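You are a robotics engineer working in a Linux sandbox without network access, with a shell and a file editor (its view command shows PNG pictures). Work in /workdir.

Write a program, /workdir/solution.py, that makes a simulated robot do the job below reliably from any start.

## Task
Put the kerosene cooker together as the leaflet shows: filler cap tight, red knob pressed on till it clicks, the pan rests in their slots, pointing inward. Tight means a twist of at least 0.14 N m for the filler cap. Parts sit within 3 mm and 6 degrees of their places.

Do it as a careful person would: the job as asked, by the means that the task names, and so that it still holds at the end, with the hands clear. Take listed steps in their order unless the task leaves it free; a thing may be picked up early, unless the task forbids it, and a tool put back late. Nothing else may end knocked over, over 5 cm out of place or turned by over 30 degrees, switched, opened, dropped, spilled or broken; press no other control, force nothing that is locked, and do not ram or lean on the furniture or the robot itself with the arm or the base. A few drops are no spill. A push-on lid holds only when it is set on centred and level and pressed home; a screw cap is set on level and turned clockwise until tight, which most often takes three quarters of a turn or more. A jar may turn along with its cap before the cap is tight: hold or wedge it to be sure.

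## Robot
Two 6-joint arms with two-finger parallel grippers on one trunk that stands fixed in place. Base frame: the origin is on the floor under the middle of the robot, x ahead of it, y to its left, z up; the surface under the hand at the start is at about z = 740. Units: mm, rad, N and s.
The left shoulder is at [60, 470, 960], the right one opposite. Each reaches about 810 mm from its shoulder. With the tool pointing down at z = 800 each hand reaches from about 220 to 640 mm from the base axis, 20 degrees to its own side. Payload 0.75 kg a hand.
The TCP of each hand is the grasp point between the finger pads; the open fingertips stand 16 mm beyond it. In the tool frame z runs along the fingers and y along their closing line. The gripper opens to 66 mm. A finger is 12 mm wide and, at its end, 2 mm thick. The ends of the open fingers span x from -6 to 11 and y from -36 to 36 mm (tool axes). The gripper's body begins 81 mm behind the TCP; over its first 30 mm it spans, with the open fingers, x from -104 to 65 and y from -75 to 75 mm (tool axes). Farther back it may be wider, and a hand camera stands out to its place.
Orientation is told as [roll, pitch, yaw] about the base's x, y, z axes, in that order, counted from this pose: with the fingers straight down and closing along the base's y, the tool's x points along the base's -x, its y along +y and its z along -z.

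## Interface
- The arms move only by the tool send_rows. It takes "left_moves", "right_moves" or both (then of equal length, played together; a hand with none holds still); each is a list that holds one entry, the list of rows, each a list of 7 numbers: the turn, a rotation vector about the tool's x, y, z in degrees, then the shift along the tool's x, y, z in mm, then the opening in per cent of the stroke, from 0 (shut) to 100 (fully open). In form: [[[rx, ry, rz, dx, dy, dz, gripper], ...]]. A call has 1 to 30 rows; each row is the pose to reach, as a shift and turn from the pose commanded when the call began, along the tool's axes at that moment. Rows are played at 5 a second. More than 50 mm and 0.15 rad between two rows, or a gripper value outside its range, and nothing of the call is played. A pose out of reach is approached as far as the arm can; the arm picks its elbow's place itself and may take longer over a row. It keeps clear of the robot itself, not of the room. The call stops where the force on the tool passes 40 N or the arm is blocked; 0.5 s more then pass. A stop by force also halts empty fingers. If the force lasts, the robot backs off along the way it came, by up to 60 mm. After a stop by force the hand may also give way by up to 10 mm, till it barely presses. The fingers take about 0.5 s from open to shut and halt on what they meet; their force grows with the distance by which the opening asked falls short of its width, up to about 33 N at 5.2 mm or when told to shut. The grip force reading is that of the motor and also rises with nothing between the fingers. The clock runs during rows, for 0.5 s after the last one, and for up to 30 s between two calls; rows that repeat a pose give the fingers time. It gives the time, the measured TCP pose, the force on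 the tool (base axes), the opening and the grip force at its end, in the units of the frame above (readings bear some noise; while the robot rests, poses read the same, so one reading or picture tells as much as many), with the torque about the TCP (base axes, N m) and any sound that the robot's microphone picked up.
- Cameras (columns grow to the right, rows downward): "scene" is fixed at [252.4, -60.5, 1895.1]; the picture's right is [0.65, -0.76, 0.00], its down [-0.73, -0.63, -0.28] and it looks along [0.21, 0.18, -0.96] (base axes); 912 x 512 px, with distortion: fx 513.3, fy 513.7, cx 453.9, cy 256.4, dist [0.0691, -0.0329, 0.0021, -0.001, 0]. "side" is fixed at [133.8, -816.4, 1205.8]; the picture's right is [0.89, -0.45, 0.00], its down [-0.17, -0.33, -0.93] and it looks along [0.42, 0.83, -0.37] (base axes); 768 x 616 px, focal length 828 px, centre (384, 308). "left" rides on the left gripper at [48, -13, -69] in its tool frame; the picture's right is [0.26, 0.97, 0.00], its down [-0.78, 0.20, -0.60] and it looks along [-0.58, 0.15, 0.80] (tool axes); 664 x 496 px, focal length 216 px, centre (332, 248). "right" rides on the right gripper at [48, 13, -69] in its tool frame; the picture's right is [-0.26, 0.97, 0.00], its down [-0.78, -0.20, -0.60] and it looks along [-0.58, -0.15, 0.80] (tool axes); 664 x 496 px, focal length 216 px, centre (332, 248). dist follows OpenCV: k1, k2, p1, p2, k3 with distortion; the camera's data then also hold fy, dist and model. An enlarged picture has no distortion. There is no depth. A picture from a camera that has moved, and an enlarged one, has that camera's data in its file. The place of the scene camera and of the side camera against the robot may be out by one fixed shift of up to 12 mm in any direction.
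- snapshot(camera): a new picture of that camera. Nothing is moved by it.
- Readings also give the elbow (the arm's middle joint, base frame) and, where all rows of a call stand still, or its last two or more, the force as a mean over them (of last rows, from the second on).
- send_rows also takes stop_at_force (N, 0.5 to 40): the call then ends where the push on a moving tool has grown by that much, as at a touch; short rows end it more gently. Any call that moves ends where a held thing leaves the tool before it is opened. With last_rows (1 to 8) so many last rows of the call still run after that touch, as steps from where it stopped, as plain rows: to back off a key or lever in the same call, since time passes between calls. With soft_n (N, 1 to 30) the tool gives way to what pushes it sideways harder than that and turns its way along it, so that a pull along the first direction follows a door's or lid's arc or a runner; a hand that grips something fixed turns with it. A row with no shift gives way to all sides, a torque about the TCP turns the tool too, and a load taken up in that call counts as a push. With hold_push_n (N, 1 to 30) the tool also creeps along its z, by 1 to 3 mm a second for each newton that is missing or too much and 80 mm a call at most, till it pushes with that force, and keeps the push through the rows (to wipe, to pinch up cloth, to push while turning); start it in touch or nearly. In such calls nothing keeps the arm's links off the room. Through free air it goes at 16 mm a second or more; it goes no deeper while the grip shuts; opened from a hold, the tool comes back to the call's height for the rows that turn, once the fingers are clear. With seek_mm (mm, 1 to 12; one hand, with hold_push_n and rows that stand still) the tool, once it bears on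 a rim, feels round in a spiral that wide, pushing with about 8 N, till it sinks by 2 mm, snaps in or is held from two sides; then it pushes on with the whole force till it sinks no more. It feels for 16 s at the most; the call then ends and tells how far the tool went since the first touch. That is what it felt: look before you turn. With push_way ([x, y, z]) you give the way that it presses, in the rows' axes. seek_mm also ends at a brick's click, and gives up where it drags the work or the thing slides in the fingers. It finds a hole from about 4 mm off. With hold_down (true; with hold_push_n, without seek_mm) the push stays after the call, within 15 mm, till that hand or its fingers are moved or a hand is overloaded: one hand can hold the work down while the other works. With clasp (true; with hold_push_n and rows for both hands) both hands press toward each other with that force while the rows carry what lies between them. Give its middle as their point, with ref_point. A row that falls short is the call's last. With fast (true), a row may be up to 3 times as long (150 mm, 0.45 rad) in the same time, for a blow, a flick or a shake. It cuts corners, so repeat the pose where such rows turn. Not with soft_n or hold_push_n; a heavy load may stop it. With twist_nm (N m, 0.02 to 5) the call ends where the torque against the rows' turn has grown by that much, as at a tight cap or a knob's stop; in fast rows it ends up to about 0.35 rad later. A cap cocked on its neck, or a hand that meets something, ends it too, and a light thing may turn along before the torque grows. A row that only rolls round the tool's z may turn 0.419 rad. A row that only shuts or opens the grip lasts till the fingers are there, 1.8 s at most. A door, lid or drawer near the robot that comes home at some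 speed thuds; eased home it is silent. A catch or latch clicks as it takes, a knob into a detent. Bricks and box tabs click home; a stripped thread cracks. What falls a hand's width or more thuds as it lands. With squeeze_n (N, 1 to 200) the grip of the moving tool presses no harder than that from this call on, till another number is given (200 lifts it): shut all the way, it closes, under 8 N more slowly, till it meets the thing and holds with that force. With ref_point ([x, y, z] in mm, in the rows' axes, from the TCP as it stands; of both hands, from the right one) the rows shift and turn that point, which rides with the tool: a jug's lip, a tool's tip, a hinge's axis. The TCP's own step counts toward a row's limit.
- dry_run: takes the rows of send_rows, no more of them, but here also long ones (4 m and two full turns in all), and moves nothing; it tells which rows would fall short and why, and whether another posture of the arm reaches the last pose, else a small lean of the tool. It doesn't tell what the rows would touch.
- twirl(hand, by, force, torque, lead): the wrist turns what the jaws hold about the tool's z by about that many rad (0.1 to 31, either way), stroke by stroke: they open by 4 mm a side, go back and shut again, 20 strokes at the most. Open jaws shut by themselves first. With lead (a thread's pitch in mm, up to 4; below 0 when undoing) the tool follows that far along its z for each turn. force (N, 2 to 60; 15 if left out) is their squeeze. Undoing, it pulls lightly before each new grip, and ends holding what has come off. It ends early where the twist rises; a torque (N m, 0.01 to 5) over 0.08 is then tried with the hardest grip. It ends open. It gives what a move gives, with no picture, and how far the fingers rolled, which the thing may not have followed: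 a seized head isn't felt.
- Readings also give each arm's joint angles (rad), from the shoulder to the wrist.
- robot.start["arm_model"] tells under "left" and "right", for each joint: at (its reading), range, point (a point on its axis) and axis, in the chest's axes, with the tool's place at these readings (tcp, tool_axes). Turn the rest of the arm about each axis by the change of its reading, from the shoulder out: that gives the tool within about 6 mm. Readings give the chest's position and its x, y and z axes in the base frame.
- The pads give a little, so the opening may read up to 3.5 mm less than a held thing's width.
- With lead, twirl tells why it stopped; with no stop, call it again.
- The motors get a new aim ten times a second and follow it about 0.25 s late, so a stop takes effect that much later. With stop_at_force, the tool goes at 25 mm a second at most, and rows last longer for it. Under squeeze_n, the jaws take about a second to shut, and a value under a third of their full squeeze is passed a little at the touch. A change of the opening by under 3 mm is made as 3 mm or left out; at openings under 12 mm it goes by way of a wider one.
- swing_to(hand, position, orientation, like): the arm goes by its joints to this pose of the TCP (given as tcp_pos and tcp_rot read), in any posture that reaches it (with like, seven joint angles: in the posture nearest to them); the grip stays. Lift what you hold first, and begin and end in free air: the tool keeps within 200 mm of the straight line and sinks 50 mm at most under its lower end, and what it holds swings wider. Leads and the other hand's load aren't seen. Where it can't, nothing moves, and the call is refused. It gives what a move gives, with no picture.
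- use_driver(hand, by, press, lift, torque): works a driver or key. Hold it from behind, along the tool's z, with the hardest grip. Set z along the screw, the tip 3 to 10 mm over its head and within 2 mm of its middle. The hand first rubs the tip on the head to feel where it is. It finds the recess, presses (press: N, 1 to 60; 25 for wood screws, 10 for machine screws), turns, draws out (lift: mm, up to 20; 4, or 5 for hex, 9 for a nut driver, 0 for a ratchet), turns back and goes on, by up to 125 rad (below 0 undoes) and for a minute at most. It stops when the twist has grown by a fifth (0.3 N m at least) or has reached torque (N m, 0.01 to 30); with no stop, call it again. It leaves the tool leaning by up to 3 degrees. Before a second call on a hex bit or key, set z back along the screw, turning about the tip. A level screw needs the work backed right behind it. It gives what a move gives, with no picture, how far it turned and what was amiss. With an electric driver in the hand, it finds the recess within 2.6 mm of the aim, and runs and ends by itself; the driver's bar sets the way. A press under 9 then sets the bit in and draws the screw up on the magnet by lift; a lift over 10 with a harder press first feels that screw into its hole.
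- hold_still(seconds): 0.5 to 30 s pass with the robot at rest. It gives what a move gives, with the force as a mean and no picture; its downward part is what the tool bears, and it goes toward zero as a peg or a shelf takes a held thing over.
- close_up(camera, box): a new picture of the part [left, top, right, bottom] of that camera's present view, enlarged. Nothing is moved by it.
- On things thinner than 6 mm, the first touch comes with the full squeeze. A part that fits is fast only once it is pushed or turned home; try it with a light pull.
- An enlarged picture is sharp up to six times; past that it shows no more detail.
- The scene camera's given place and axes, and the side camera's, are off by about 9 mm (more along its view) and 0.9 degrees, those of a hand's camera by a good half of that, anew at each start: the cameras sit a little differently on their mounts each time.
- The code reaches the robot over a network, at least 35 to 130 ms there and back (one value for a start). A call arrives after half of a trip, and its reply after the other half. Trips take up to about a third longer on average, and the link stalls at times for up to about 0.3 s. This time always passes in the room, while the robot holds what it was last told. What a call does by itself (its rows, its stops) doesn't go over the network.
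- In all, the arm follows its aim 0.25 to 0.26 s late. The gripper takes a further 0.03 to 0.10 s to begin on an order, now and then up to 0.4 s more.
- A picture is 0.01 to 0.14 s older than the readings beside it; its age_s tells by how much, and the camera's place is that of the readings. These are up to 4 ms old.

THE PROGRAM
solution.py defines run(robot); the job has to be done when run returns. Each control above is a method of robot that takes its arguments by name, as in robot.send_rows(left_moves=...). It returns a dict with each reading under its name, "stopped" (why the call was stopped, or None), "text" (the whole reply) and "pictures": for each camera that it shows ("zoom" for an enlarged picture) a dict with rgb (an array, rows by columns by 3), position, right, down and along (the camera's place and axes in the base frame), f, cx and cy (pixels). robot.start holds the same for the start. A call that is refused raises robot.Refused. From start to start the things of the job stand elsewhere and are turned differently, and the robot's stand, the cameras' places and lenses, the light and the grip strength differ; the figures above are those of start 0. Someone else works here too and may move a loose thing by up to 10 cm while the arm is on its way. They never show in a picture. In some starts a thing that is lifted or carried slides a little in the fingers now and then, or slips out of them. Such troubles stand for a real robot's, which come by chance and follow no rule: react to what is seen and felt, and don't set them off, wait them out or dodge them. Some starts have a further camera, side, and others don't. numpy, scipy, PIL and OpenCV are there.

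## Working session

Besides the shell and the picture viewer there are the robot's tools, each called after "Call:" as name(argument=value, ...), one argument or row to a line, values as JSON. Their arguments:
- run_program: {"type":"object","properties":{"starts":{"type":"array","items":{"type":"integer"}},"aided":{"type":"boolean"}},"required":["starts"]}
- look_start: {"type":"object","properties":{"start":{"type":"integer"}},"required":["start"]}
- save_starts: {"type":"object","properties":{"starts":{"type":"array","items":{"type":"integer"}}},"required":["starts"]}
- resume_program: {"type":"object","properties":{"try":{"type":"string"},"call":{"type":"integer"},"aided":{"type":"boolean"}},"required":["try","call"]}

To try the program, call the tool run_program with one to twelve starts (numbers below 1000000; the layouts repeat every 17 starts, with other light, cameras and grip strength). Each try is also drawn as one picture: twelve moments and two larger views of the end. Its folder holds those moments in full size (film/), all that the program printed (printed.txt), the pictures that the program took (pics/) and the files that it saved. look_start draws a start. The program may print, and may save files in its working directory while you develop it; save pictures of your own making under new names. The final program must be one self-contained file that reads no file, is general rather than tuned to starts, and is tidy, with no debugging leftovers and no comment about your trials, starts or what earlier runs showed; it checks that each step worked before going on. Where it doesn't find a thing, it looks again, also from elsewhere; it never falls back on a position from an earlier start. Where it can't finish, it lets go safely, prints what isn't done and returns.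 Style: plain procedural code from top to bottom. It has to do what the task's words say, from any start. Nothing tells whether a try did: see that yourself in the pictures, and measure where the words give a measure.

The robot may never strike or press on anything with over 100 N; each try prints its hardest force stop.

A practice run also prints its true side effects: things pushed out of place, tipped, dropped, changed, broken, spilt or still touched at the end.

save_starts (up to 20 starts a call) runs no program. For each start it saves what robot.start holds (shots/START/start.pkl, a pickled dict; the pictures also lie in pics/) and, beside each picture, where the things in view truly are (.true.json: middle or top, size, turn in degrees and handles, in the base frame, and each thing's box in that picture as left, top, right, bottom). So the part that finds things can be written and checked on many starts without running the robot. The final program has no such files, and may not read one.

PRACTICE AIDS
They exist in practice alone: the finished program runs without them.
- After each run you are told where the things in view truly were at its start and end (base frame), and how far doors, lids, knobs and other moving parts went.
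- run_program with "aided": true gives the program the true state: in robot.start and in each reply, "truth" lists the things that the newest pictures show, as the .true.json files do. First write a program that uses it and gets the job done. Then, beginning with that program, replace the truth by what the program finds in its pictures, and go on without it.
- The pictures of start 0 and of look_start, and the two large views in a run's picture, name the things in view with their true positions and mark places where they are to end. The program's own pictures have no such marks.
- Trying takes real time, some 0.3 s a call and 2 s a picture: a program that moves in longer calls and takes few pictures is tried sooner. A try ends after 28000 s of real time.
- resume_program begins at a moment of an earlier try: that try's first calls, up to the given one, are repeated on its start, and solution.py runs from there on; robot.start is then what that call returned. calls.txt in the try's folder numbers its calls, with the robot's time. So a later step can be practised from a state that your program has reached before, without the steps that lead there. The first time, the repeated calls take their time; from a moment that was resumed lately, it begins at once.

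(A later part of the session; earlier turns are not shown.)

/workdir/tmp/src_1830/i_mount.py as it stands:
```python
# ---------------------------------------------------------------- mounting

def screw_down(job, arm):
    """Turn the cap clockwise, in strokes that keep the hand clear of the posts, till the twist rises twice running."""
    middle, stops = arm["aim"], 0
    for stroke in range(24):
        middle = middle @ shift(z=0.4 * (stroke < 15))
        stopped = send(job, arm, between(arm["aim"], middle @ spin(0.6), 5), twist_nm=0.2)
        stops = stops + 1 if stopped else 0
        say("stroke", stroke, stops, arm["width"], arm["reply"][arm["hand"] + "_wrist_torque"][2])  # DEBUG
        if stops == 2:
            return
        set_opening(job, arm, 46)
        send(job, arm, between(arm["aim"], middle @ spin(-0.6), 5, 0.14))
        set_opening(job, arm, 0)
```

```bash
cd /workdir; ls; wc -l src/*; cat dev/b.sh dev/build.sh; cat src/a_head.py src/d_arm.py
```

```text
__pycache__
dev
pics
runs
shots
solution.py
src
src_031b
src_036
start0
tmp
   89 src/a_head.py
  134 src/b_shapes.py
  261 src/c_vision.py
  197 src/d_arm.py
  238 src/e_map.py
  108 src/f_look.py
  435 src/g_plan.py
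  116 src/h_work.py
  237 src/i_mount.py
 1815 total
#!/bin/bash
# b.sh MAXTROUBLES [run call] : debug build of the whole program
cd /workdir; R=None; [ -n "$2" ] && R="('$2',$3)"
(cat src/[a-y]_*.py; echo; cat dev/logger.py; echo "MAXTROUBLES=$1; RESUME=$R") > solution.py; python3 -m py_compile solution.py
#!/bin/bash
# build.sh tail.py : solution.py = src + dev logging + experiment
cd /workdir; cat src/[a-y]_*.py dev/logger.py "$@" > solution.py; python3 -m py_compile solution.py
"""Assemble the kerosene cooker: filler cap, knob, sleeves, spreader, drum, top ring and pan rests.

Every thing is known by its shape. Fitting those shapes to the scene camera's picture gives a map of the
table; fitting them to a hand camera's picture tells where that hand truly is and how it holds a part.
Lengths are in mm, angles in rad unless a name says degrees, poses are 4 x 4 matrices.
"""
from heapq import heappop, heappush

import cv2
import numpy as np
from numpy.linalg import inv, norm
from scipy.ndimage import gaussian_filter1d
from scipy.spatial import ConvexHull
from scipy.spatial.transform import Rotation

TABLE = 740.0
UP = np.array([0.0, 0.0, 1.0])
HANDS = ("left", "right")
RANDOM = np.random.default_rng(0)


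# ---------------------------------------------------------------- poses

def rotation(vector):
    return Rotation.from_rotvec(vector).as_matrix()


def frame(turn=np.eye(3), place=(0, 0, 0)):
    pose = np.eye(4)
    pose[:3, :3], pose[:3, 3] = turn, place
    return pose


def shift(x=0.0, y=0.0, z=0.0):
    return frame(place=(x, y, z))


def spin(angle, axis=UP):
    return frame(rotation(angle * np.asarray(axis, float)))


def pose_of(step):
    """The pose, or stack of poses, for steps of six numbers: rotation vector, then shift."""
    step = np.asarray(step, float)
    pose = np.zeros(step.shape[:-1] + (4, 4))
    pose[..., :3, :3], pose[..., :3, 3], pose[..., 3, 3] = rotation(step[..., :3]), step[..., 3:], 1
    return pose


def step_of(pose):
    return np.r_[Rotation.from_matrix(pose[:3, :3]).as_rotvec(), pose[:3, 3]]


def moved(pose, points):
    return np.asarray(points, float) @ pose[:3, :3].T + pose[:3, 3]


def carry_of(pose):
    """The matrix that tells a step along this pose's axes as a step along the axes that the pose is told in."""
    carry = np.kron(np.eye(2), pose[:3, :3])
    carry[3:, :3] = np.cross(pose[:3, 3], pose[:3, :3].T).T
    return carry


def unit(vectors):
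    return vectors / (norm(vectors, axis=-1, keepdims=True) + 1e-12)


def heading(pose):
    return np.arctan2(pose[1, 0], pose[0, 0])


def lean(pose):
    return np.arccos(np.clip(pose[2, 2], -1, 1))


def wrapped(angle, period=2 * np.pi):
    return (angle + period / 2) % period - period / 2


def on_table(x, y, yaw=0.0):
    return shift(x, y, TABLE) @ spin(yaw)


def spread(degrees, mm):
    """A covariance for steps, from the standard deviations of turn and shift (one or three each)."""
    return np.diag(np.r_[np.radians(degrees) * np.ones(3), np.asarray(mm) * np.ones(3)] ** 2 + 1e-10)


# ---------------------------------------------------------------- arms
# Joints: waist, shoulder, elbow, forearm roll, wrist pitch, wrist roll; all zero is the arm stretched along x.

AXES = np.eye(3)[[2, 1, 1, 0, 1, 0]]
FLANGE = spin(np.pi / 2, (0, 1, 0))
LOWEST, HIGHEST = np.array([-2.4, -2.6, 0.47, -1.4, 0.27, -2.85]), np.array([2.4, -0.17, 2.55, 1.4, 2.1, 2.85])
SLACK = np.array([0.006, 0.011, 0.005, 0, 0, 0.005])
STIFFNESS = np.array([60, 120, 100, 40, 40, 10]) * 1000.0
FIXED_ERRORS = np.r_[0.015, 0.03, 0.04, 0.03, 0.04, 0.04, 0.02, 0.04, 0.04, [0.01] * 3, [1.5] * 3, 0.004, 0.004, 0.015, 15, 15, 3]
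LOCAL_ERRORS = np.r_[[0.006] * 3, [1.5] * 3]


class Trouble(Exception):
    """A step did not go as planned."""


def new_arm(start, hand):
    model = start["arm_model"][hand]
    shoulder, elbow, wrist = np.array(model["point"])[[1, 3, 5]]
    arm = {"hand": hand, "shoulder": shoulder + start["chest position"],
           "links": norm([elbow - shoulder, wrist - elbow, model["tcp"] - wrist], axis=1),
           "opening": 66.0, "sag": np.zeros(6), "holds": None,
           "errors": np.zeros(27), "doubt": np.diag(np.r_[FIXED_ERRORS, LOCAL_ERRORS] ** 2), "looked from": np.zeros(6)}
    take_reading(arm, start)
    arm["aim"] = arm["read"]
    arm["mount"], arm["fitted"] = inv(picture_of(start["pictures"][hand])["pose"]) @ arm["read"], 0.5
    return arm


def take_reading(arm, reply):
    hand = arm["hand"]
    turn = Rotation.from_euler("xyz", reply[hand + "_tcp_rot"]).as_matrix() @ np.diag([-1, 1, -1])
    arm["read"], arm["width"] = frame(turn, reply[hand + "_tcp_pos"]), reply[hand + "_grip_width"]
    arm["joints"], arm["push"] = joints_for(arm, arm["read"]), reply[hand + "_wrist_force"][2]


def chain(arm, joints):
    """The frames of the six joints, and last the tool's pose."""
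    frames, pose = [], shift(*arm["shoulder"])
    for turn, length in zip(rotation(AXES * np.reshape(joints, (6, 1))), (0, 0, *arm["links"][:2], 0, 0)):
        pose = pose @ frame(turn, (length, 0, 0))
        frames.append(pose)
    return np.array(frames + [pose @ shift(arm["links"][2]) @ FLANGE])


def joints_for(arm, poses):
    """The joints for a pose or a stack of poses; out of reach the elbow comes out straight."""
    upper, fore, hand = arm["links"]
    x, y, z = np.moveaxis(poses[..., :3, 3] - hand * poses[..., :3, 2] - arm["shoulder"], -1, 0)
    span = np.sqrt(x * x + y * y + z * z)
    elbow = np.arccos(np.clip((span ** 2 - upper ** 2 - fore ** 2) / (2 * upper * fore), -1, 1))
    waist = np.arctan2(y, x)
    shoulder = -np.arcsin(z / span) - np.arctan2(fore * np.sin(elbow), upper + fore * np.cos(elbow))
    forearm = Rotation.from_euler("ZY", np.stack([waist, shoulder + elbow], -1).reshape(-1, 2)).as_matrix()
    rest = forearm.reshape(poses[..., :3, :3].shape).swapaxes(-1, -2) @ poses[..., :3, :3] @ FLANGE[:3, :3].T
    return np.stack([waist, shoulder, elbow, np.arctan2(rest[..., 1, 0], -rest[..., 2, 0]),
                     np.arccos(np.clip(rest[..., 0, 0], -1, 1)), np.arctan2(rest[..., 0, 1], rest[..., 0, 2])], -1)


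def true_joints(arm, poses):
    return joints_for(arm, shift(*-arm["errors"][18:21]) @ poses)


def joint_steps(frames, place):
    """How each joint turns the tool and moves this place on it, along the base's axes."""
    axes = np.einsum("ijk,ik->ij", frames[:6, :3, :3], AXES)
    return np.c_[axes, np.cross(axes, place - frames[:6, :3, 3])].T


def error_basis(arm, joints):
    """How the arm's unknown errors move the tool, as a step along the tool's axes.

    They are the joints' zeros, their give under gravity, the tool's mount, the map's place, and a local remainder.
    """
    frames = chain(arm, joints)
    tool = frames[6]
    by_joint, levers = joint_steps(frames, tool[:3, 3]), joint_steps(frames, moved(tool, (0, 0, -130)))[5] / 400
    by_map = np.eye(6)
    by_map[3:, :3] = np.cross(np.eye(3), tool[:3, 3] - (450, 0, TABLE)).T
    to_tool = np.kron(np.eye(2), tool[:3, :3].T)
    return np.c_[to_tool @ np.c_[by_joint, (by_joint * levers)[:, [1, 2, 4]]], np.eye(6), to_tool @ by_map, to_tool]


def kept_errors(arm, joints):
    """The share of each error that carries over from the last look to these joints."""
    apart = norm((joints - arm["looked from"]) * (1, 1, 1, 1, 1, 0.5))
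    return np.r_[np.ones(21), np.full(6, np.exp(-apart))]


def error_at(arm, joints):
    return pose_of(error_basis(arm, joints) @ (arm["errors"] * kept_errors(arm, joints)))


def tool_pose(arm):
    """Where the tool truly is."""
    return arm["read"] @ error_at(arm, arm["joints"])


def reading_for(arm, pose):
    """The joints as they read when the tool truly is at this pose."""
    joints = true_joints(arm, pose)
    for _ in range(3):
        joints = joints_for(arm, pose @ inv(error_at(arm, np.clip(joints, LOWEST - 0.1, HIGHEST + 0.1))))
    return joints


def send(job, arm, aims, **options):
    """Play these aims, with the arm's opening; gives why the robot stopped, or None."""
    hand = arm["hand"]
    for first in range(0, len(aims), 30):
        steps = [step_of(inv(arm["aim"]) @ aim) for aim in aims[first:first + 30]]
        rows = [[*np.degrees(step[:3]), *step[3:], arm["opening"] / 0.66] for step in steps]
        reply = job["robot"].send_rows(**{hand + "_moves": [np.clip(rows, -1e4, [1e4] * 6 + [100]).tolist()]}, **options)
        take_reading(arm, reply)
        job["heard"] += str(reply.get("heard"))
        stopped = reply["stopped"] or next((key for key in reply if "out of reach" in key), None)
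        arm["aim"] = arm["read"] if stopped else aims[first + len(steps) - 1]
        if stopped:
            return stopped
    return None


def between(first, last, mm, angle=0.1):
    """Poses on the straight way from the first to the last, at most so far apart; the first is left out."""
    step = step_of(inv(first) @ last)
    count = int(max(norm(step[3:]) / mm, norm(step[:3]) / angle)) + 1
    return list(first @ pose_of(np.outer(np.arange(1, count + 1) / count, step)))


def drive(job, arm, course, **options):
    """Take the arm through these joint readings, leading each joint by its sag and by its friction's slack."""
    aims, before, far = [arm["aim"]], arm["joints"], norm(course[-1] - arm["joints"]) > 0.2
    for joints in course:
        reach = norm(chain(arm, joints)[4, :2, 3] - arm["shoulder"][:2])
        lead = arm["sag"] + np.clip((joints - before) / 0.002, -1, 1) * SLACK
        lead += np.array([0, -0.012, -0.006, 0, 0, 0]) * max(reach - 350, 0) / 220
        aims += between(aims[-1], chain(arm, np.clip(joints + lead, LOWEST - 0.15, HIGHEST + 0.08))[6], 45, 0.14)
        before = joints
    stopped = send(job, arm, aims[1:], **options)
    if stopped:
        raise Trouble(f"the {arm['hand']} arm stopped: {stopped}")
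    arm["sag"] = np.clip(arm["sag"] + (0.8 if far else 0.35) * (before - arm["joints"]), -0.1, 0.1)


def glide(job, arm, goal, mm=20, **options):
    """Move the tool straight to a true pose."""
    drive(job, arm, [reading_for(arm, pose) for pose in between(tool_pose(arm), goal, mm)], **options)


def miss_of(arm, goal, point):
    """How far a point that rides with the tool is from where the goal puts it (base axes), and the angle that is left."""
    pose = tool_pose(arm)
    return moved(goal, point) - moved(pose, point), norm(step_of(inv(pose) @ goal)[:3])


def settle(job, arm, goal, mm=1.5, point=(0, 0, 0), tries=8):
    """Move to a true pose in free air, and correct till the point is that near sideways."""
    for attempt in range(tries):
        miss, angle = miss_of(arm, goal, point)
        if norm(miss * (1, 1, 0.5)) < mm * (1 + attempt / tries) and angle < 0.012 * (1 + mm):
            break
        if miss[2] < 0 and arm["push"] > 14:
            raise Trouble(f"the {arm['hand']} hand meets something on its way down")
        glide(job, arm, goal)


def creep(job, arm, goal, point, mm):
    """Sink to a true pose in short steps that keep the point within so many mm of its line; ends early where it is held up."""
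    heights, forces, sag = [], [], arm["sag"]
    while True:
        miss, _ = miss_of(arm, goal, point)
        heights.append(-miss[2])
        forces.append(arm["push"])
        say("c", miss, forces[-1])  # DEBUG
        if heights[-1] < 0.7:
            return
        patience = 4 if min(forces[-2:]) > np.median(forces) + 3.5 else 9
        if len(heights) > patience and max(heights[-patience - 1:]) - heights[-1] < 1.2:
            arm["sag"] = sag
            return
        step = 2.0 if norm(miss[:2]) < mm else 0.9
        drive(job, arm, [reading_for(arm, shift(z=heights[-1] - step) @ goal)])


def press(job, arm, goal, point, force):
    """Bend the joints one step further toward a downward push of this force at a point, and keep it on the goal's line."""
    frames = chain(arm, arm["joints"])
    down = (arm["push"] - force) * joint_steps(frames, moved(frames[6], point))[5] / STIFFNESS
    aside = reading_for(arm, shift(*miss_of(arm, goal, point)[0][:2]) @ tool_pose(arm)) - arm["joints"]
    send(job, arm, between(arm["aim"], chain(arm, joints_for(arm, arm["aim"]) + 0.55 * down + 0.4 * aside)[6], 3))


def set_opening(job, arm, mm, **options):
    arm["opening"] = float(np.clip(mm, 0, 66))
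    return send(job, arm, [arm["aim"]], **options)
```

```bash
cd /workdir; cat src/i_mount.py
```

```text
# ---------------------------------------------------------------- mounting
# For some kinds: the height above the seat to which the hand takes the part, and how much higher it may be let go.

LAST_WAY = {"cap": (4.5, 3.6), "knob": (3, 3.6), "ring": (0, 7), "rest": (0, 3.6)}


def insert(job, arm, bearer, seat):
    """Carry the held part to its seat and let it down; where it is held up on a rim, try again a little aside."""
    thing = arm["holds"]
    entries, (stop, drop) = ENTRIES[thing["kind"]], LAST_WAY.get(thing["kind"], (-1, 3.6))
    travel(job, arm, goal_of(arm, bearer, seat, entries[0] + 40), watchful=True)
    look(job, arm, bearer)
    for height in entries[:-1]:
        align(job, arm, bearer, seat, height + 10, 2)
    for attempt in range(5):
        aim = shift(*min(attempt, 1.5) * np.array([np.cos(2.2 * attempt), np.sin(2.2 * attempt)])) @ seat
        align(job, arm, bearer, aim, entries[-1] + 9, 1.6)
        creep(job, arm, goal_of(arm, bearer, aim, stop), working_point(arm), 1.2)
        look(job, arm, bearer)
        above = -miss_of(arm, goal_of(arm, bearer, aim, stop), working_point(arm))[0][2]
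        say("\nabove %.1f" % above, tr(job["robot"], thing["kind"].split()[0]) * int(above > 3.6))  # DEBUG
        if above < drop:
            return
    raise Trouble(f"the {thing['name']} does not go down")


def screw_down(job, arm, cap, offset):
    """Turn the cap clockwise, in strokes that keep the hand clear of the posts, till the twist rises twice running."""
    middle, stops = arm["aim"], 0
    for stroke in range(24):
        stopped = send(job, arm, between(arm["aim"], middle @ spin(0.6), 5), twist_nm=0.2)
        stops = stops + 1 if "torque" in str(stopped) else 0
        say("stroke", stroke, stops, arm["width"])  # DEBUG
        if not holds_firmly(arm, cap):
            raise Trouble("the cap left the fingers")
        if stops == 2:
            return True
        set_opening(job, arm, HOLDS["cap"][2])
        send(job, arm, between(arm["aim"], middle @ spin(-0.6), 5, 0.14))
        put(job, cap, shift(z=-np.clip(cap["seat"][2, 3] - SEATS["cap"][2, 3], 0, 0.38)) @ cap["pose"])
        if stroke % 2:
            align(job, arm, job["things"]["tank"], offset @ spin(-0.6), 1, 2)
            drive(job, arm, [arm["joints"]])
            middle = arm["aim"] @ spin(0.6)
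        set_opening(job, arm, 0)
    return False


def press_home(job, arm, knob):
    """Press on the knob with the shut fingertips, harder and harder, till it clicks."""
    tip, sag = (2.5, 0, 16), arm["sag"]
    pose = shift(*moved(knob["pose"], (0, 0, 22))) @ frame(tool_pose(arm)[:3, :3]) @ inv(shift(*tip))
    set_opening(job, arm, 0)
    settle(job, arm, shift(z=12) @ pose, 1.5, tip)
    creep(job, arm, shift(z=3) @ pose, tip, 1.5)
    for force in range(8, 31, 2):
        if "snap" in job["heard"] or norm(miss_of(arm, pose, tip)[0] * (1, 1, 0.8)) > 6.5:
            break
        press(job, arm, pose, tip, force)
        say("press", arm["push"], miss_of(arm, pose, tip)[0])  # DEBUG
    arm["sag"] = sag
    glide(job, arm, lifted(arm, tool_pose(arm), 20), 8)
    set_opening(job, arm, 66)
    return "snap" in job["heard"]


def sits_right(job, arm, thing, leeway=1.0):
    """Look at a part that was put on, and note how it truly sits; tells whether that is as it should."""
    picture = look(job, arm, bearer_of(job, thing), doubtful=with_mounted(job, thing))
    pose = measure(job, arm, picture, thing)
    if pose is None:
        for lost in with_mounted(job, thing):
            lost["seat"], lost["pose"], lost["done"] = None, None, False
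        return False
    off = step_of(inv(thing["pose"]) @ pose)
    say("\nSEATED", thing["name"], leeway, off * (57, 57, 57, 1, 1, 1))  # DEBUG
    limits = leeway * np.array([min(2.3 / FOOTPRINTS[thing["kind"]], 0.08), 0.09, 3, 2.5])
    right = ((norm(off[:2]), abs(off[2]), norm(off[3:5]), off[5]) < limits).all()
    put(job, thing, thing["pose"] @ pose_of(off * ((0, 0, 1, 1, 1, 0) if right else 1)))
    return right


def seat_at(job, thing, pose):
    thing["kind"], thing["pose"], thing["seat"] = thing["upright"], pose, inv(job["things"]["tank"]["pose"]) @ pose


def still_sits(job, thing):
    """Go and look at a part on the cooker."""
    arm = nearest_arm(job, job["things"]["tank"]["pose"][:3, 3])
    park_arms(job, but=arm)
    travel(job, arm, viewpoint(job, arm, thing, 0), 66)
    return sits_right(job, arm, thing, 1.5)


def review(job):
    """Check that the parts that sit loosely on the cooker have stayed in place; the spreader speaks for the sleeve under it."""
    things = job["things"]
    for name in PARTS[3 if things["spreader"]["done"] else 2:]:
        things[name]["done"] = things[name]["done"] and still_sits(job, things[name])


def mount(job, thing, plan):
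    """Pick a part up, put it on, make it fast and check it; a cap that is on its neck already is only tightened."""
    bearer, arm, kind, job["heard"] = bearer_of(job, thing), plan["arm"], thing["kind"], ""
    say("\n==== mount", thing["name"], arm["hand"], "%.1f" % plan["cost"], "tilt %.0f" % np.degrees(np.arccos(min(1, -plan["grip"][2, 2]))))  # DEBUG
    if kind == "cap" and thing["seat"] is not None:
        seat = inv(bearer["pose"]) @ plan["goal"]
        take(job, arm, thing, inv(thing["pose"]) @ plan["goal"] @ plan["grip"])
    else:
        pick_up(job, thing, plan)
        plan = plan_move(job, thing, seats_for(job, thing), ENTRIES[kind][0])
        if not np.isfinite(plan["cost"]):
            raise Trouble(f"the {thing['name']} sits awry in the fingers")
        seat = inv(bearer["pose"]) @ plan["goal"]
        insert(job, arm, bearer, seat)
        thing["grip"] = arm["holds"] = None
        seat_at(job, thing, shift(z=6 * (kind == "cap")) @ bearer["pose"] @ seat)
    fast = kind != "cap" or screw_down(job, arm, thing, seat @ grip_at("cap", 0, 0, 0))
    release(job, arm, HOLDS[kind][2], kind)
    if kind == "knob":
        fast = press_home(job, arm, thing)
    seat_at(job, thing, bearer["pose"] @ seat)
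    thing["done"] = fast
    thing["done"] &= sits_right(job, arm, thing)


# ---------------------------------------------------------------- the job

def to_do(job):
    return [job["things"][name] for name in PARTS if not job["things"][name]["done"]]


def make_room(job, thing, seat):
    """Take a part nearer to the arm that serves its seat; if it is hemmed in, take a neighbour away."""
    place = thing["pose"][:3, 3]
    neighbours = [other for other in standing(job, but=[thing, job["things"]["tank"]])
                  if other["seat"] is None and norm(other["pose"][:3, 3] - place) < 130 + FOOTPRINTS[other["kind"]]]
    for other in [thing] + sorted(neighbours, key=lambda other: norm(other["pose"][:3, 3] - place) - FOOTPRINTS[other["kind"]]):
        inspect(job, other)
        plan = plan_aside(job, other, nearest_arm(job, seat[:3, 3])["shoulder"], 430, [(*place[:2], 110, 0)] * (other is not thing))
        if np.isfinite(plan["cost"]):
            return move_part(job, other, plan)
    raise Trouble(f"the {thing['name']} cannot be reached")


def advance(job, thing):
    """Do the next thing that this part needs: uncover its seat, bring the tank within reach, right it, hand it over, or mount it."""
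    things, number = job["things"], PARTS.index(thing["name"])
    for later in [things[name] for name in PARTS[:number:-1] if things[name]["seat"] is not None and thing["upright"] != "rest"]:
        later["done"] = False
        move_part(job, later, plan_aside(job, later, nearest_arm(job, later["pose"][:3, 3])["shoulder"], 430))
    if things["ring"]["seat"] is None:
        drag = plan_drag(job, [things[name] for name in PARTS[number:6 if number < 6 else None]], job["caution"])
        if drag:
            return drag_tank(job, drag)
    goals = seats_for(job, thing)
    if thing["kind"] == "ring" and job["caution"] < 3 and not slots_in_reach(job, goals[0]):
        job["caution"] += 1
        return None
    inspect(job, thing)
    if thing["kind"] in FALLEN:
        plan = plan_hand_over(job, thing, goals, FALLEN[thing["kind"]][0])
    else:
        plan = plan_move(job, thing, goals, ENTRIES[thing["kind"]][0])
        if np.isfinite(plan["cost"]):
            job["caution"] = job["drags"] = 0
            return mount(job, thing, plan)
    if not np.isfinite(plan["cost"]):
        plan = plan_hand_over(job, thing, goals, thing["kind"])
    if np.isfinite(plan["cost"]):
        return move_part(job, thing, plan)
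    job["caution"] = min(job["caution"] + 1, 3)
    return make_room(job, thing, goals[0]) if job["caution"] == 3 else None


def free_hands(job):
    """Stand on the table what the hands still hold, and open them."""
    for arm in job["arms"].values():
        thing, arm["sag"] = arm["holds"], np.zeros(6)
        if thing and holds_firmly(arm, thing):
            move_part(job, thing, plan_aside(job, thing, (tool_pose(arm) @ thing["grip"])[:3, 3], 0))
        elif thing:
            thing["pose"] = thing["grip"] = arm["holds"] = None
        if arm["opening"] == 0:
            set_opening(job, arm, arm["width"] + 16)


def take_stock(job, thing):
    """Free the hands and find everything anew; if this part is nowhere on the table, it may have fallen onto its seat."""
    free_hands(job)
    survey(job)
    search_from_above(job)
    if job["things"]["tank"]["pose"] is None:
        raise Trouble("the tank is not to be found")
    review(job)
    if thing["pose"] is None and thing is to_do(job)[0]:
        for seat in seats_for(job, thing)[:3 if thing["upright"] == "rest" else 1]:
            seat_at(job, thing, shift(z=6 * (thing["upright"] == "cap")) @ seat)
            thing["done"] = still_sits(job, thing) and thing["kind"] not in ("cap", "knob")
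            if thing["pose"] is not None:
                return
        thing["patience"] -= 8
        raise Trouble(f"the {thing['name']} is not to be found")


def run(robot):
    robot = Logged(robot)  # DEBUG
    job = {"robot": robot, "scene": None, "heard": "", "caution": 0, "drags": 0, "false finds": [],
           "arms": {hand: new_arm(robot.start, hand) for hand in HANDS}, "things": {name: new_thing(name) for name in ("tank",) + PARTS}}
    unsure = True
    if RESUME: job = resumed(robot, *RESUME)  # DEBUG
    while to_do(job) and to_do(job)[0]["patience"] > 0:
        thing = to_do(job)[0]
        thing["patience"] -= 1
        checkpoint(job); robot.save()  # DEBUG
        try:
            if unsure or thing["pose"] is None:
                take_stock(job, thing)
            else:
                advance(job, thing)
            unsure = False
            if not to_do(job):
                review(job)
        except (Trouble, robot.Refused) as trouble:
            print(f"Setback with the {thing['name']}: {trouble}.")
            say("\nTROUBLE", robot.n, trouble)  # DEBUG
            unsure = True
            suspect(thing)
            if debug_stop(job): return  # DEBUG
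    for finish in (free_hands, park_arms):
        try:
            finish(job)
        except (Trouble, robot.Refused) as trouble:
            print(f"Setback at the end: {trouble}.")
    robot.save()  # DEBUG
    if to_do(job):
        print("Not done:", ", ".join(thing["name"] for thing in to_do(job)))
```

```bash
cd /workdir; cat src/e_map.py src/f_look.py
```

```text
# ---------------------------------------------------------------- the map
# A thing has a name, a kind and a pose; while it is in doubt how it lies, it may be any of a list of kinds.
# A mounted one has a seat on the tank, a held one a grip in the tool.

PARTS = ("cap", "knob", "narrow sleeve", "spreader", "wide sleeve", "drum", "ring", "rest 1", "rest 2", "rest 3")
FOOTPRINTS = {**{kind: norm(shape["corners"][:, :2], axis=1).max() for kind, shape in SHAPES.items()}, "tank": 117}
OBLONG = ("rest", *[kind for kind in FALLEN if "upturned" not in kind])
NOT_ROUND = ("tank", "ring", *OBLONG)
ALL_TURNS = np.radians(np.arange(-180, 180, 4))


def new_thing(name):
    kind = name.rstrip(" 123")
    return {"name": name, "upright": kind, "kind": kind, "may be": [kind], "in doubt": kind == "rest",
            "pose": None, "seat": None, "grip": None, "done": False, "toll": 3.0 if name == "ring" else 1.2, "patience": 32}


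def suspect(thing):
    """Allow that a part has fallen over."""
    thing["may be"], thing["in doubt"] = [kind for kind in SHAPES if kind.endswith(thing["upright"])], True


def among(thing, things):
    return any(thing is other for other in things)


def standing(job, but=()):
    """The things that are on the map and in no hand."""
    return [thing for thing in job["things"].values() if thing["pose"] is not None and thing["grip"] is None and not among(thing, but)]


def with_mounted(job, thing):
    """A thing and what it bears: the tank all that is mounted, the ring its rests."""
    return [thing] + [other for other in job["things"].values()
                      if other["seat"] is not None and (thing["kind"] == "tank" or bearer_of(job, other) is thing)]


def bearer_of(job, thing):
    return job["things"]["ring" if thing["upright"] == "rest" else "tank"]


def model_of(job, thing):
    """The bodies of a thing and of what is mounted on it, in its own frame."""
    return [(SHAPES[other["kind"]], np.eye(4) if other is thing else other["seat"]) for other in with_mounted(job, thing)]


def bodies_of(things, view):
    return [(SHAPES[thing["kind"]], view @ thing["pose"]) for thing in things]


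def put(job, thing, pose):
    """Enter a thing's pose in the map; what it bears goes with it."""
    tank, change = job["things"]["tank"], None if thing["pose"] is None else pose @ inv(thing["pose"])
    for other in with_mounted(job, thing):
        other["pose"] = pose if other is thing else pose @ other["seat"] if thing is tank else change @ other["pose"]
        if other["seat"] is not None:
            other["seat"] = inv(tank["pose"]) @ other["pose"]


def table_grid():
    return np.stack(np.meshgrid(np.arange(200, 860, 4.0), np.arange(-650, 650, 4.0), TABLE), -1)[:, :, 0]


def enlarged_picture(job, camera, view=None):
    """The table as a camera sees it, three times as large, put together from close-ups of equal brightness."""
    whole = job["robot"].snapshot(camera=camera)["pictures"][camera]
    size, plain = np.array(whole["rgb"].shape[1::-1]), picture_of(whole)
    view = inv(plain["pose"]) if view is None else view
    spots = pixels(plain, moved(view, table_grid()[::4, ::4].reshape(-1, 3)))
    canvas = np.zeros((*(3 * size[::-1]), 3), np.float32)
    for cell in np.ndindex(3, 3):
        left, top, right, bottom = box = [int(value) for edge in (0.01, 0.35) for value in (0.32 * np.array(cell) + edge) * size]
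        if ((spots > box[:2]) & (spots < box[2:])).all(1).sum() > 40:
            tile = job["robot"].close_up(camera=camera, box=box)["pictures"]["zoom"]
            gain = np.percentile(whole["rgb"][top:bottom, left:right], 70) / np.percentile(tile["rgb"], 70)
            scale = 3 * plain["f"] / tile["f"]
            offset = 3 * plain["centre"] - 0.5 - scale * (np.array([tile["cx"], tile["cy"]]) - 0.5)
            cv2.warpAffine(np.float32(gain * tile["rgb"]), np.c_[np.eye(2) * scale, offset], canvas.shape[1::-1], canvas,
                           cv2.INTER_LINEAR, cv2.BORDER_TRANSPARENT)
    picture = picture_of(dict(whole, rgb=canvas, f=3 * plain["f"], cx=3 * whole["cx"], cy=3 * whole["cy"]))
    spots = pixels(picture, moved(view, table_grid()[40:-40, 15:-40]))
    white = np.percentile(sample(picture, spots, 2)[in_view(picture, spots)], 60, axis=0)
    return dict(picture, view=view, fingers=[], white=white, edges=sharp_edges(picture))


def find_top(job, picture):
    """Note the outline of the table top."""
    grid = table_grid()
    light = sample(picture, pixels(picture, moved(picture["view"], grid)), 2)
    _, labels, stats, _ = cv2.connectedComponentsWithStats((norm(light - picture["white"], axis=2) < 0.5).astype(np.uint8))
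    job["top"] = ConvexHull(grid[labels == 1 + stats[1:, 4].argmax(), :2]).equations


def inside_top(job, places):
    """How far places lie inside the table's outline."""
    return -(places[..., :2] @ job["top"][:, :2].T + job["top"][:, 2]).max(-1)


def off_leaflet(x, y, z):
    """How far points are from the room at the back of the table in which the leaflet stands."""
    return np.maximum(np.maximum(685 + 0.4 * (z - TABLE) - x, -80 - y), z - 1010)


def busy_places(job, picture, kind):
    """Places on the table, 4 mm apart, where there is room for this kind of thing and more than the bare top shows."""
    grid = table_grid()
    probes = moved(picture["view"], grid + (70 * (kind == "ring"), 0, 0.8 * SHAPES[kind]["middle"][2]))
    spots = pixels(picture, probes)
    busy = (norm(sample(picture, spots, 2) - picture["white"], axis=2) > 0.6).astype(np.uint8)
    busy = (cv2.dilate(busy, np.ones((3, 3))) > 0) & in_view(picture, spots, 30) & (off_leaflet(*grid.T).T > -25)
    for other in standing(job):
        busy &= norm(grid[..., :2] - other["pose"][:2, 3], axis=2) > FOOTPRINTS[other["kind"]]
    hidden = np.isfinite(cast(picture["fingers"] + bodies_of(standing(job), picture["view"]), unit(probes[busy]))[0])
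    return grid[busy][~hidden & (inside_top(job, grid[busy]) > 0), :2]


def without_known(job, picture):
    """The picture, less the sharp edges of the things on the map."""
    free = np.ones(picture["edges"].shape[1:], np.uint8)
    for shape, pose in bodies_of(standing(job), picture["view"]):
        points = moved(pose, shape["corners"])
        if points[:, 2].min() > 10:
            cv2.fillConvexPoly(free, cv2.convexHull(np.int32(pixels(picture, points) / 2)), 0)
    return dict(picture, edges=picture["edges"] * cv2.erode(free, np.ones((7, 7))))


def candidates(picture, model, stances, places, count):
    """The best few poses for a model, tried at every place in every stance."""
    found, cells, view = [], np.unique(places // 120, axis=0, return_inverse=True)[1].ravel(), picture["view"]
    for cell in np.unique(cells):
        here = places[cells == cell]
        middle = here.mean(0)
        changes = np.tile(np.eye(4), (len(here), 1, 1))
        changes[:, :3, 3] = (here - middle) @ view[:3, :2].T
        for stance in stances:
            bodies = placed(model, view @ on_table(*middle) @ stance)
            rates = rate_colours(picture, colour_marks(picture, bodies, [], 120), changes, 1)
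            if rates.max() > 0.35:
                rates = rates * (0.1 + rate_outlines(picture, edge_marks(picture, bodies[:1], [], 80), changes))
                found += [(rates[i], on_table(*here[i]) @ stance) for i in np.argsort(-rates)[:3]]
    best = []
    for _, pose in sorted(found, key=lambda item: -item[0]):
        if len(best) < count and all(norm(other[:3, 3] - pose[:3, 3]) > 18 for other in best):
            if VERB: print('   cand %.2f' % _, pose[:2, 3], np.degrees(heading(pose)).round())  # DEBUG
            best.append(pose)
    return best


def best_turn(picture, model, pose, angles=ALL_TURNS):
    """Of these turns about its own axis, the one at which a model with a round outline fits best."""
    body = picture["view"] @ pose
    body = fit(picture, placed(model, body), [], body, spread(0, (4, 4, 6)))["change"] @ body
    rates = [rate_poses(picture, edge_marks(picture, placed(model, body @ spin(a)), [], 400), np.eye(4)[None], 2)[0] for a in angles]
    return on_table(*(inv(picture["view"]) @ body)[:2, 3], angles[np.argmax(rates)])


def judge(job, picture, model, pose, prior):
    """Fit a model from this pose, with and without regard to light and dark; gives how sure its place is, and the fitted pose."""
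    view, still, tried = picture["view"], np.eye(4)[None], []
    others, pivot = picture["fingers"] + bodies_of(standing(job), view), view @ shift(*moved(pose, model[0][0]["middle"]))
    for shading in (1, 0):
        result = fit(dict(picture, shading=shading), placed(model, view @ pose), others, pivot, prior)
        bodies = placed(model, result["change"] @ view @ pose)
        colours = rate_colours(picture, colour_marks(picture, bodies, others, 600), still, 1)[0]
        edges = rate_outlines(picture, edge_marks(picture, bodies, others, 200), still)[0]
        tried.append((np.sqrt(colours * result["score"]) * edges ** 2 * min(result["length"].sum() / 60, 1), inv(view) @ bodies[0][1]))
    return max(tried, key=lambda item: item[0])


def find_tank(job, picture, last_seen=None):
    """Find the tank; as it stands upright on the table, it also tells the camera's height and tilt."""
    tank = job["things"]["tank"]
    model, angles = model_of(job, tank), ALL_TURNS if last_seen is None else heading(last_seen) + ALL_TURNS / 4
    poses = [best_turn(picture, model, pose, angles) for pose in candidates(picture, model, [np.eye(4)], busy_places(job, picture, "tank"), 2)]
    tried = [judge(job, picture, model, pose, spread((1, 1, 5), (3, 3, 10))) for pose in poses + [last_seen] if pose is not None]
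    score, pose = max(tried, key=lambda item: item[0], default=(0, None))
    say("\ntank %.2f" % score)  # DEBUG
    if score > 0.2:
        put(job, tank, on_table(*pose[:2, 3], heading(pose)))
        picture["view"] = picture["view"] @ pose @ inv(tank["pose"])


def offers_for(job, picture, kind):
    """Poses on the table at which this kind of part may be, each with how sure it is."""
    model = [(SHAPES[kind], np.eye(4))]
    stances = [spin(angle) for angle in np.radians(np.arange(0, 360, 15 if kind in OBLONG else 360))]
    poses = candidates(picture, model, stances, busy_places(job, picture, kind), {"ring": 1, "rest": 6}.get(kind, 3))
    if kind == "ring":
        poses = [best_turn(picture, model, pose) for pose in poses]
    if kind == "rest":
        poses += [pose @ spin(np.pi) for pose in poses]
    return [(*judge(job, picture, model, pose, spread((0, 0, 6 * (kind in NOT_ROUND)), (3, 3, 0))), kind) for pose in poses]


def find_fallen_ring(job, picture):
    """A ring that has fallen may lie on or lean against other things: try all slants along the ray through the largest dark patch."""
    ring, grid, view = job["things"]["ring"], table_grid(), picture["view"]
    tints = sample(picture, pixels(picture, moved(view, grid)), 1) - picture["white"]
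    dark = (tints.mean(-1) < -0.75) & (tints.std(-1) < 0.13) & (inside_top(job, grid) > 0) & (off_leaflet(*grid.T).T > 0)
    place = grid.reshape(-1, 3)[cv2.blur(np.float32(dark), (40, 40)).argmax()]
    ray = inv(view)[:3, 3] - place
    poses = [shift(*(place + ray * height / ray[2])) @ spin(tilt, (np.cos(way), np.sin(way), 0))
             for tilt, height in ((0.25, 40), (0.25, 150), (0.7, 70), (1.1, 90)) for way in np.radians(range(0, 360, 45))]
    score, pose = 0, None
    for prior in (spread((12, 12, 35), (18, 18, 25)), spread((4, 4, 12), (5, 5, 12))):
        score, pose = max((judge(job, picture, model_of(job, ring), pose, prior) for pose in poses), key=lambda item: item[0])
        say("fallen ring %.2f" % score, pose[:3, 3].round(), "%.0f" % np.degrees(lean(pose)))  # DEBUG
        poses = [pose @ spin(angle) for angle in np.radians(range(0, 120, 20))]
    if score > 0.3:
        ring["pose"] = pose


def missing_parts(job):
    return [thing for thing in job["things"].values()
            if thing["kind"] != "tank" and thing["pose"] is None and thing["seat"] is None and thing["grip"] is None]


def find_parts(job, picture, kinds, least):
    """Give each missing part of these kinds the surest pose that no other thing takes up."""
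    kinds = sorted({kind for thing in missing_parts(job) for kind in thing["may be"]} & set(kinds))
    offers = [offer for kind in kinds for offer in offers_for(job, without_known(job, picture), kind)]
    for score, pose, kind in sorted(offers, key=lambda offer: -offer[0]):
        thing = next((thing for thing in missing_parts(job) if kind in thing["may be"]), None)
        free = all(norm(other["pose"][:2, 3] - pose[:2, 3]) > max(FOOTPRINTS[other["kind"]], FOOTPRINTS[kind]) for other in standing(job))
        if free and not thing and score > 0.15: say("spare", kind, "%.2f" % score, pose[:2, 3].round())  # DEBUG
        if score > least + 0.15 * any(norm(place - pose[:2, 3]) < 15 for place in job["false finds"]) and thing and free:
            say(kind, "%.2f" % score, pose[:2, 3].round())  # DEBUG
            thing["kind"], thing["pose"] = kind, pose


def find_missing(job, picture, tank_last_seen=None):
    """Search a picture for what is not on the map, first for the things that are hardest to mistake."""
    if job["things"]["tank"]["pose"] is None:
        find_tank(job, picture, tank_last_seen)
    for kinds, least in ((["ring"], 0.2), ([kind for kind in SHAPES if "rest" not in kind], 0.3), (SHAPES, 0.25)):
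        find_parts(job, picture, kinds, least)


# ---------------------------------------------------------------- looking with a hand camera

PADS = (2.3, 0, 11)
WELL_FITTED = 0.85


def finger_bodies(arm):
    return [(FINGERS[side], arm["mount"] @ shift(0, side * arm["width"] / 2)) for side in (-1, 1)]


def held_bodies(arm):
    return [(LOOSE_SHAPES[arm["holds"]["kind"]], arm["mount"] @ arm["holds"]["grip"])] if arm["holds"] else []


def view_of(arm):
    return arm["mount"] @ inv(tool_pose(arm))


def find_fingers(job, arm, picture):
    """Learn from the empty fingers how the camera sits on the hand, if they show better than they did so far."""
    result = fit(picture, finger_bodies(arm), bodies_of(standing(job), view_of(arm)), arm["mount"] @ shift(z=-70), spread(0.5, 5))
    say("fingers", result["share"], result["step"] * (57, 57, 57, 1, 1, 1))  # DEBUG
    if result["share"].min() > arm["fitted"]:
        arm["mount"], arm["fitted"] = result["change"] @ arm["mount"], result["share"].min()


def squared(grip, planned):
    """The grip, less what the pads do not allow: from the planned one it can only turn about their closing line and shift across it."""
    pads = shift(*PADS)
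    return pads @ pose_of(step_of(inv(pads) @ grip @ inv(planned) @ pads) * (0, 1, 0, 1, 0, 1)) @ inv(pads) @ planned


def find_grip(job, arm, picture):
    """Learn how the part sits in the fingers: about as before, or, where that fits clearly better, slid down."""
    thing, others, pivot = arm["holds"], finger_bodies(arm) + bodies_of(standing(job), view_of(arm)), arm["mount"] @ shift(*PADS)
    down, tried = np.r_[0, 0, 0, 8 * tool_pose(arm)[2, :3]], []
    for bonus, grip, prior in ((0.05, thing["grip"], spread((1.5, 3, 2), (1.5, 0.7, 1.5)) / (10 if thing["fitted"] else 1)),
                               (0, squared(thing["grip"], thing["planned"]), spread((1, 5, 1.5), (1.5, 0.7, 1.5)) + np.outer(down, down))):
        body = arm["mount"] @ grip
        result = fit(picture, [(LOOSE_SHAPES[thing["kind"]], body)], others, pivot, prior)
        tried.append((result["score"] + bonus, result["score"], inv(arm["mount"]) @ result["change"] @ body))
    _, score, grip = max(tried, key=lambda item: item[0])
    say("grip %.2f %.2f" % (tried[0][1], tried[1][1]), step_of(inv(shift(*PADS)) @ grip @ inv(thing["grip"]) @ shift(*PADS)) * (57, 57, 57, 1, 1, 1))  # DEBUG
    if score < 0.3:
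        thing["fitted"] = None
        raise Trouble(f"the {thing['name']} is not seen in the fingers")
    thing["grip"], thing["fitted"] = grip, score


def locate(job, arm, picture, things, looseness):
    """Fit things to the picture, and share the mismatch between the arm's errors and the first thing's place."""
    basis, view = error_basis(arm, arm["joints"]), view_of(arm)
    carry = carry_of(inv(tool_pose(arm)) @ shift(*things[0]["pose"][:3, 3]))
    doubt = arm["doubt"] + np.diag(np.r_[0.0003 * FIXED_ERRORS ** 2, 0.3 * LOCAL_ERRORS ** 2])
    prior = basis @ doubt @ basis.T + carry @ looseness @ carry.T
    others = finger_bodies(arm) + held_bodies(arm) + bodies_of(standing(job, but=things), view)
    result = fit(picture, bodies_of(things, view), others, arm["mount"], prior)
    say(things[0]["name"], len(things), "%.2f %d" % (result["score"], result["length"].sum()), result["step"] * (57, 57, 57, 1, 1, 1))  # DEBUG
    if result["score"] < (0.3 if picture["shading"] else 0.5) or result["length"].sum() < 40:
        return False
    pull, link = np.linalg.solve(prior, result["step"]), doubt @ basis.T
    arm["errors"] = arm["errors"] - link @ pull
    doubt = doubt - link @ np.linalg.solve(np.eye(6) + result["gained"] @ prior, result["gained"]) @ link.T
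    arm["doubt"] = (doubt + doubt.T) / 2
    step, pose = looseness @ carry.T @ pull, things[0]["pose"]
    put(job, things[0], shift(*pose[:3, 3]) @ pose_of(step) @ frame(pose[:3, :3]))
    return True


def look(job, arm, target=None, doubtful=()):
    """Take a picture and learn from it where the hand is, how it holds its part and where the target stands."""
    picture = picture_of(job["robot"].snapshot(camera=arm["hand"])["pictures"][arm["hand"]])
    say("\nlook", job["robot"].n)  # DEBUG
    kept = kept_errors(arm, arm["joints"])
    arm["errors"], arm["looked from"] = arm["errors"] * kept, arm["joints"]
    arm["doubt"] = arm["doubt"] * np.outer(kept, kept) + np.diag((1 - kept ** 2) * np.r_[FIXED_ERRORS, LOCAL_ERRORS] ** 2)
    if arm["holds"] and arm["holds"]["fitted"] is not None:
        find_grip(job, arm, picture)
    if not arm["holds"] and arm["fitted"] < WELL_FITTED:
        find_fingers(job, arm, picture)
    group = [thing for thing in with_mounted(job, target) if not among(thing, doubtful)] if target else []
    landmarks = standing(job, but=[*group, *doubtful])
    if landmarks:
        locate(job, arm, picture, landmarks, spread(0, 0))
    remember(job, arm, picture)  # DEBUG
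    if target:
        turn = target["kind"] in NOT_ROUND and not (target["kind"] == "ring" and arm["holds"])
        if not any(locate(job, arm, dict(picture, shading=shading), group, spread((0, 0, turn * mm), (mm, mm, 0)))
                   for shading, mm in ((1, 2), (1, 10), (0, 3))):
            raise Trouble(f"the {target['name']} is not where it was")
    remember(job, arm, picture)  # DEBUG
    return picture


def measure(job, arm, picture, thing):
    """Where a part that stands on the tank truly is, or None if it is not seen there."""
    view = view_of(arm)
    body = view @ thing["pose"]
    others = finger_bodies(arm) + held_bodies(arm) + bodies_of(standing(job, but=[thing]), view)
    prior = spread((2, 2, 3 * (thing["kind"] in NOT_ROUND)), (1.5, 1.5, 3))
    for looseness, least in ((1, 0.3), (16, 0.4)):
        result = fit(picture, [(SHAPES[thing["kind"]], body)], others, body, looseness * prior)
        say("measure %.2f %d" % (result["score"], result["length"].sum()), result["step"] * (57, 57, 57, 1, 1, 1))  # DEBUG
        if result["score"] > least:
            return inv(view) @ result["change"] @ body
    return None
```

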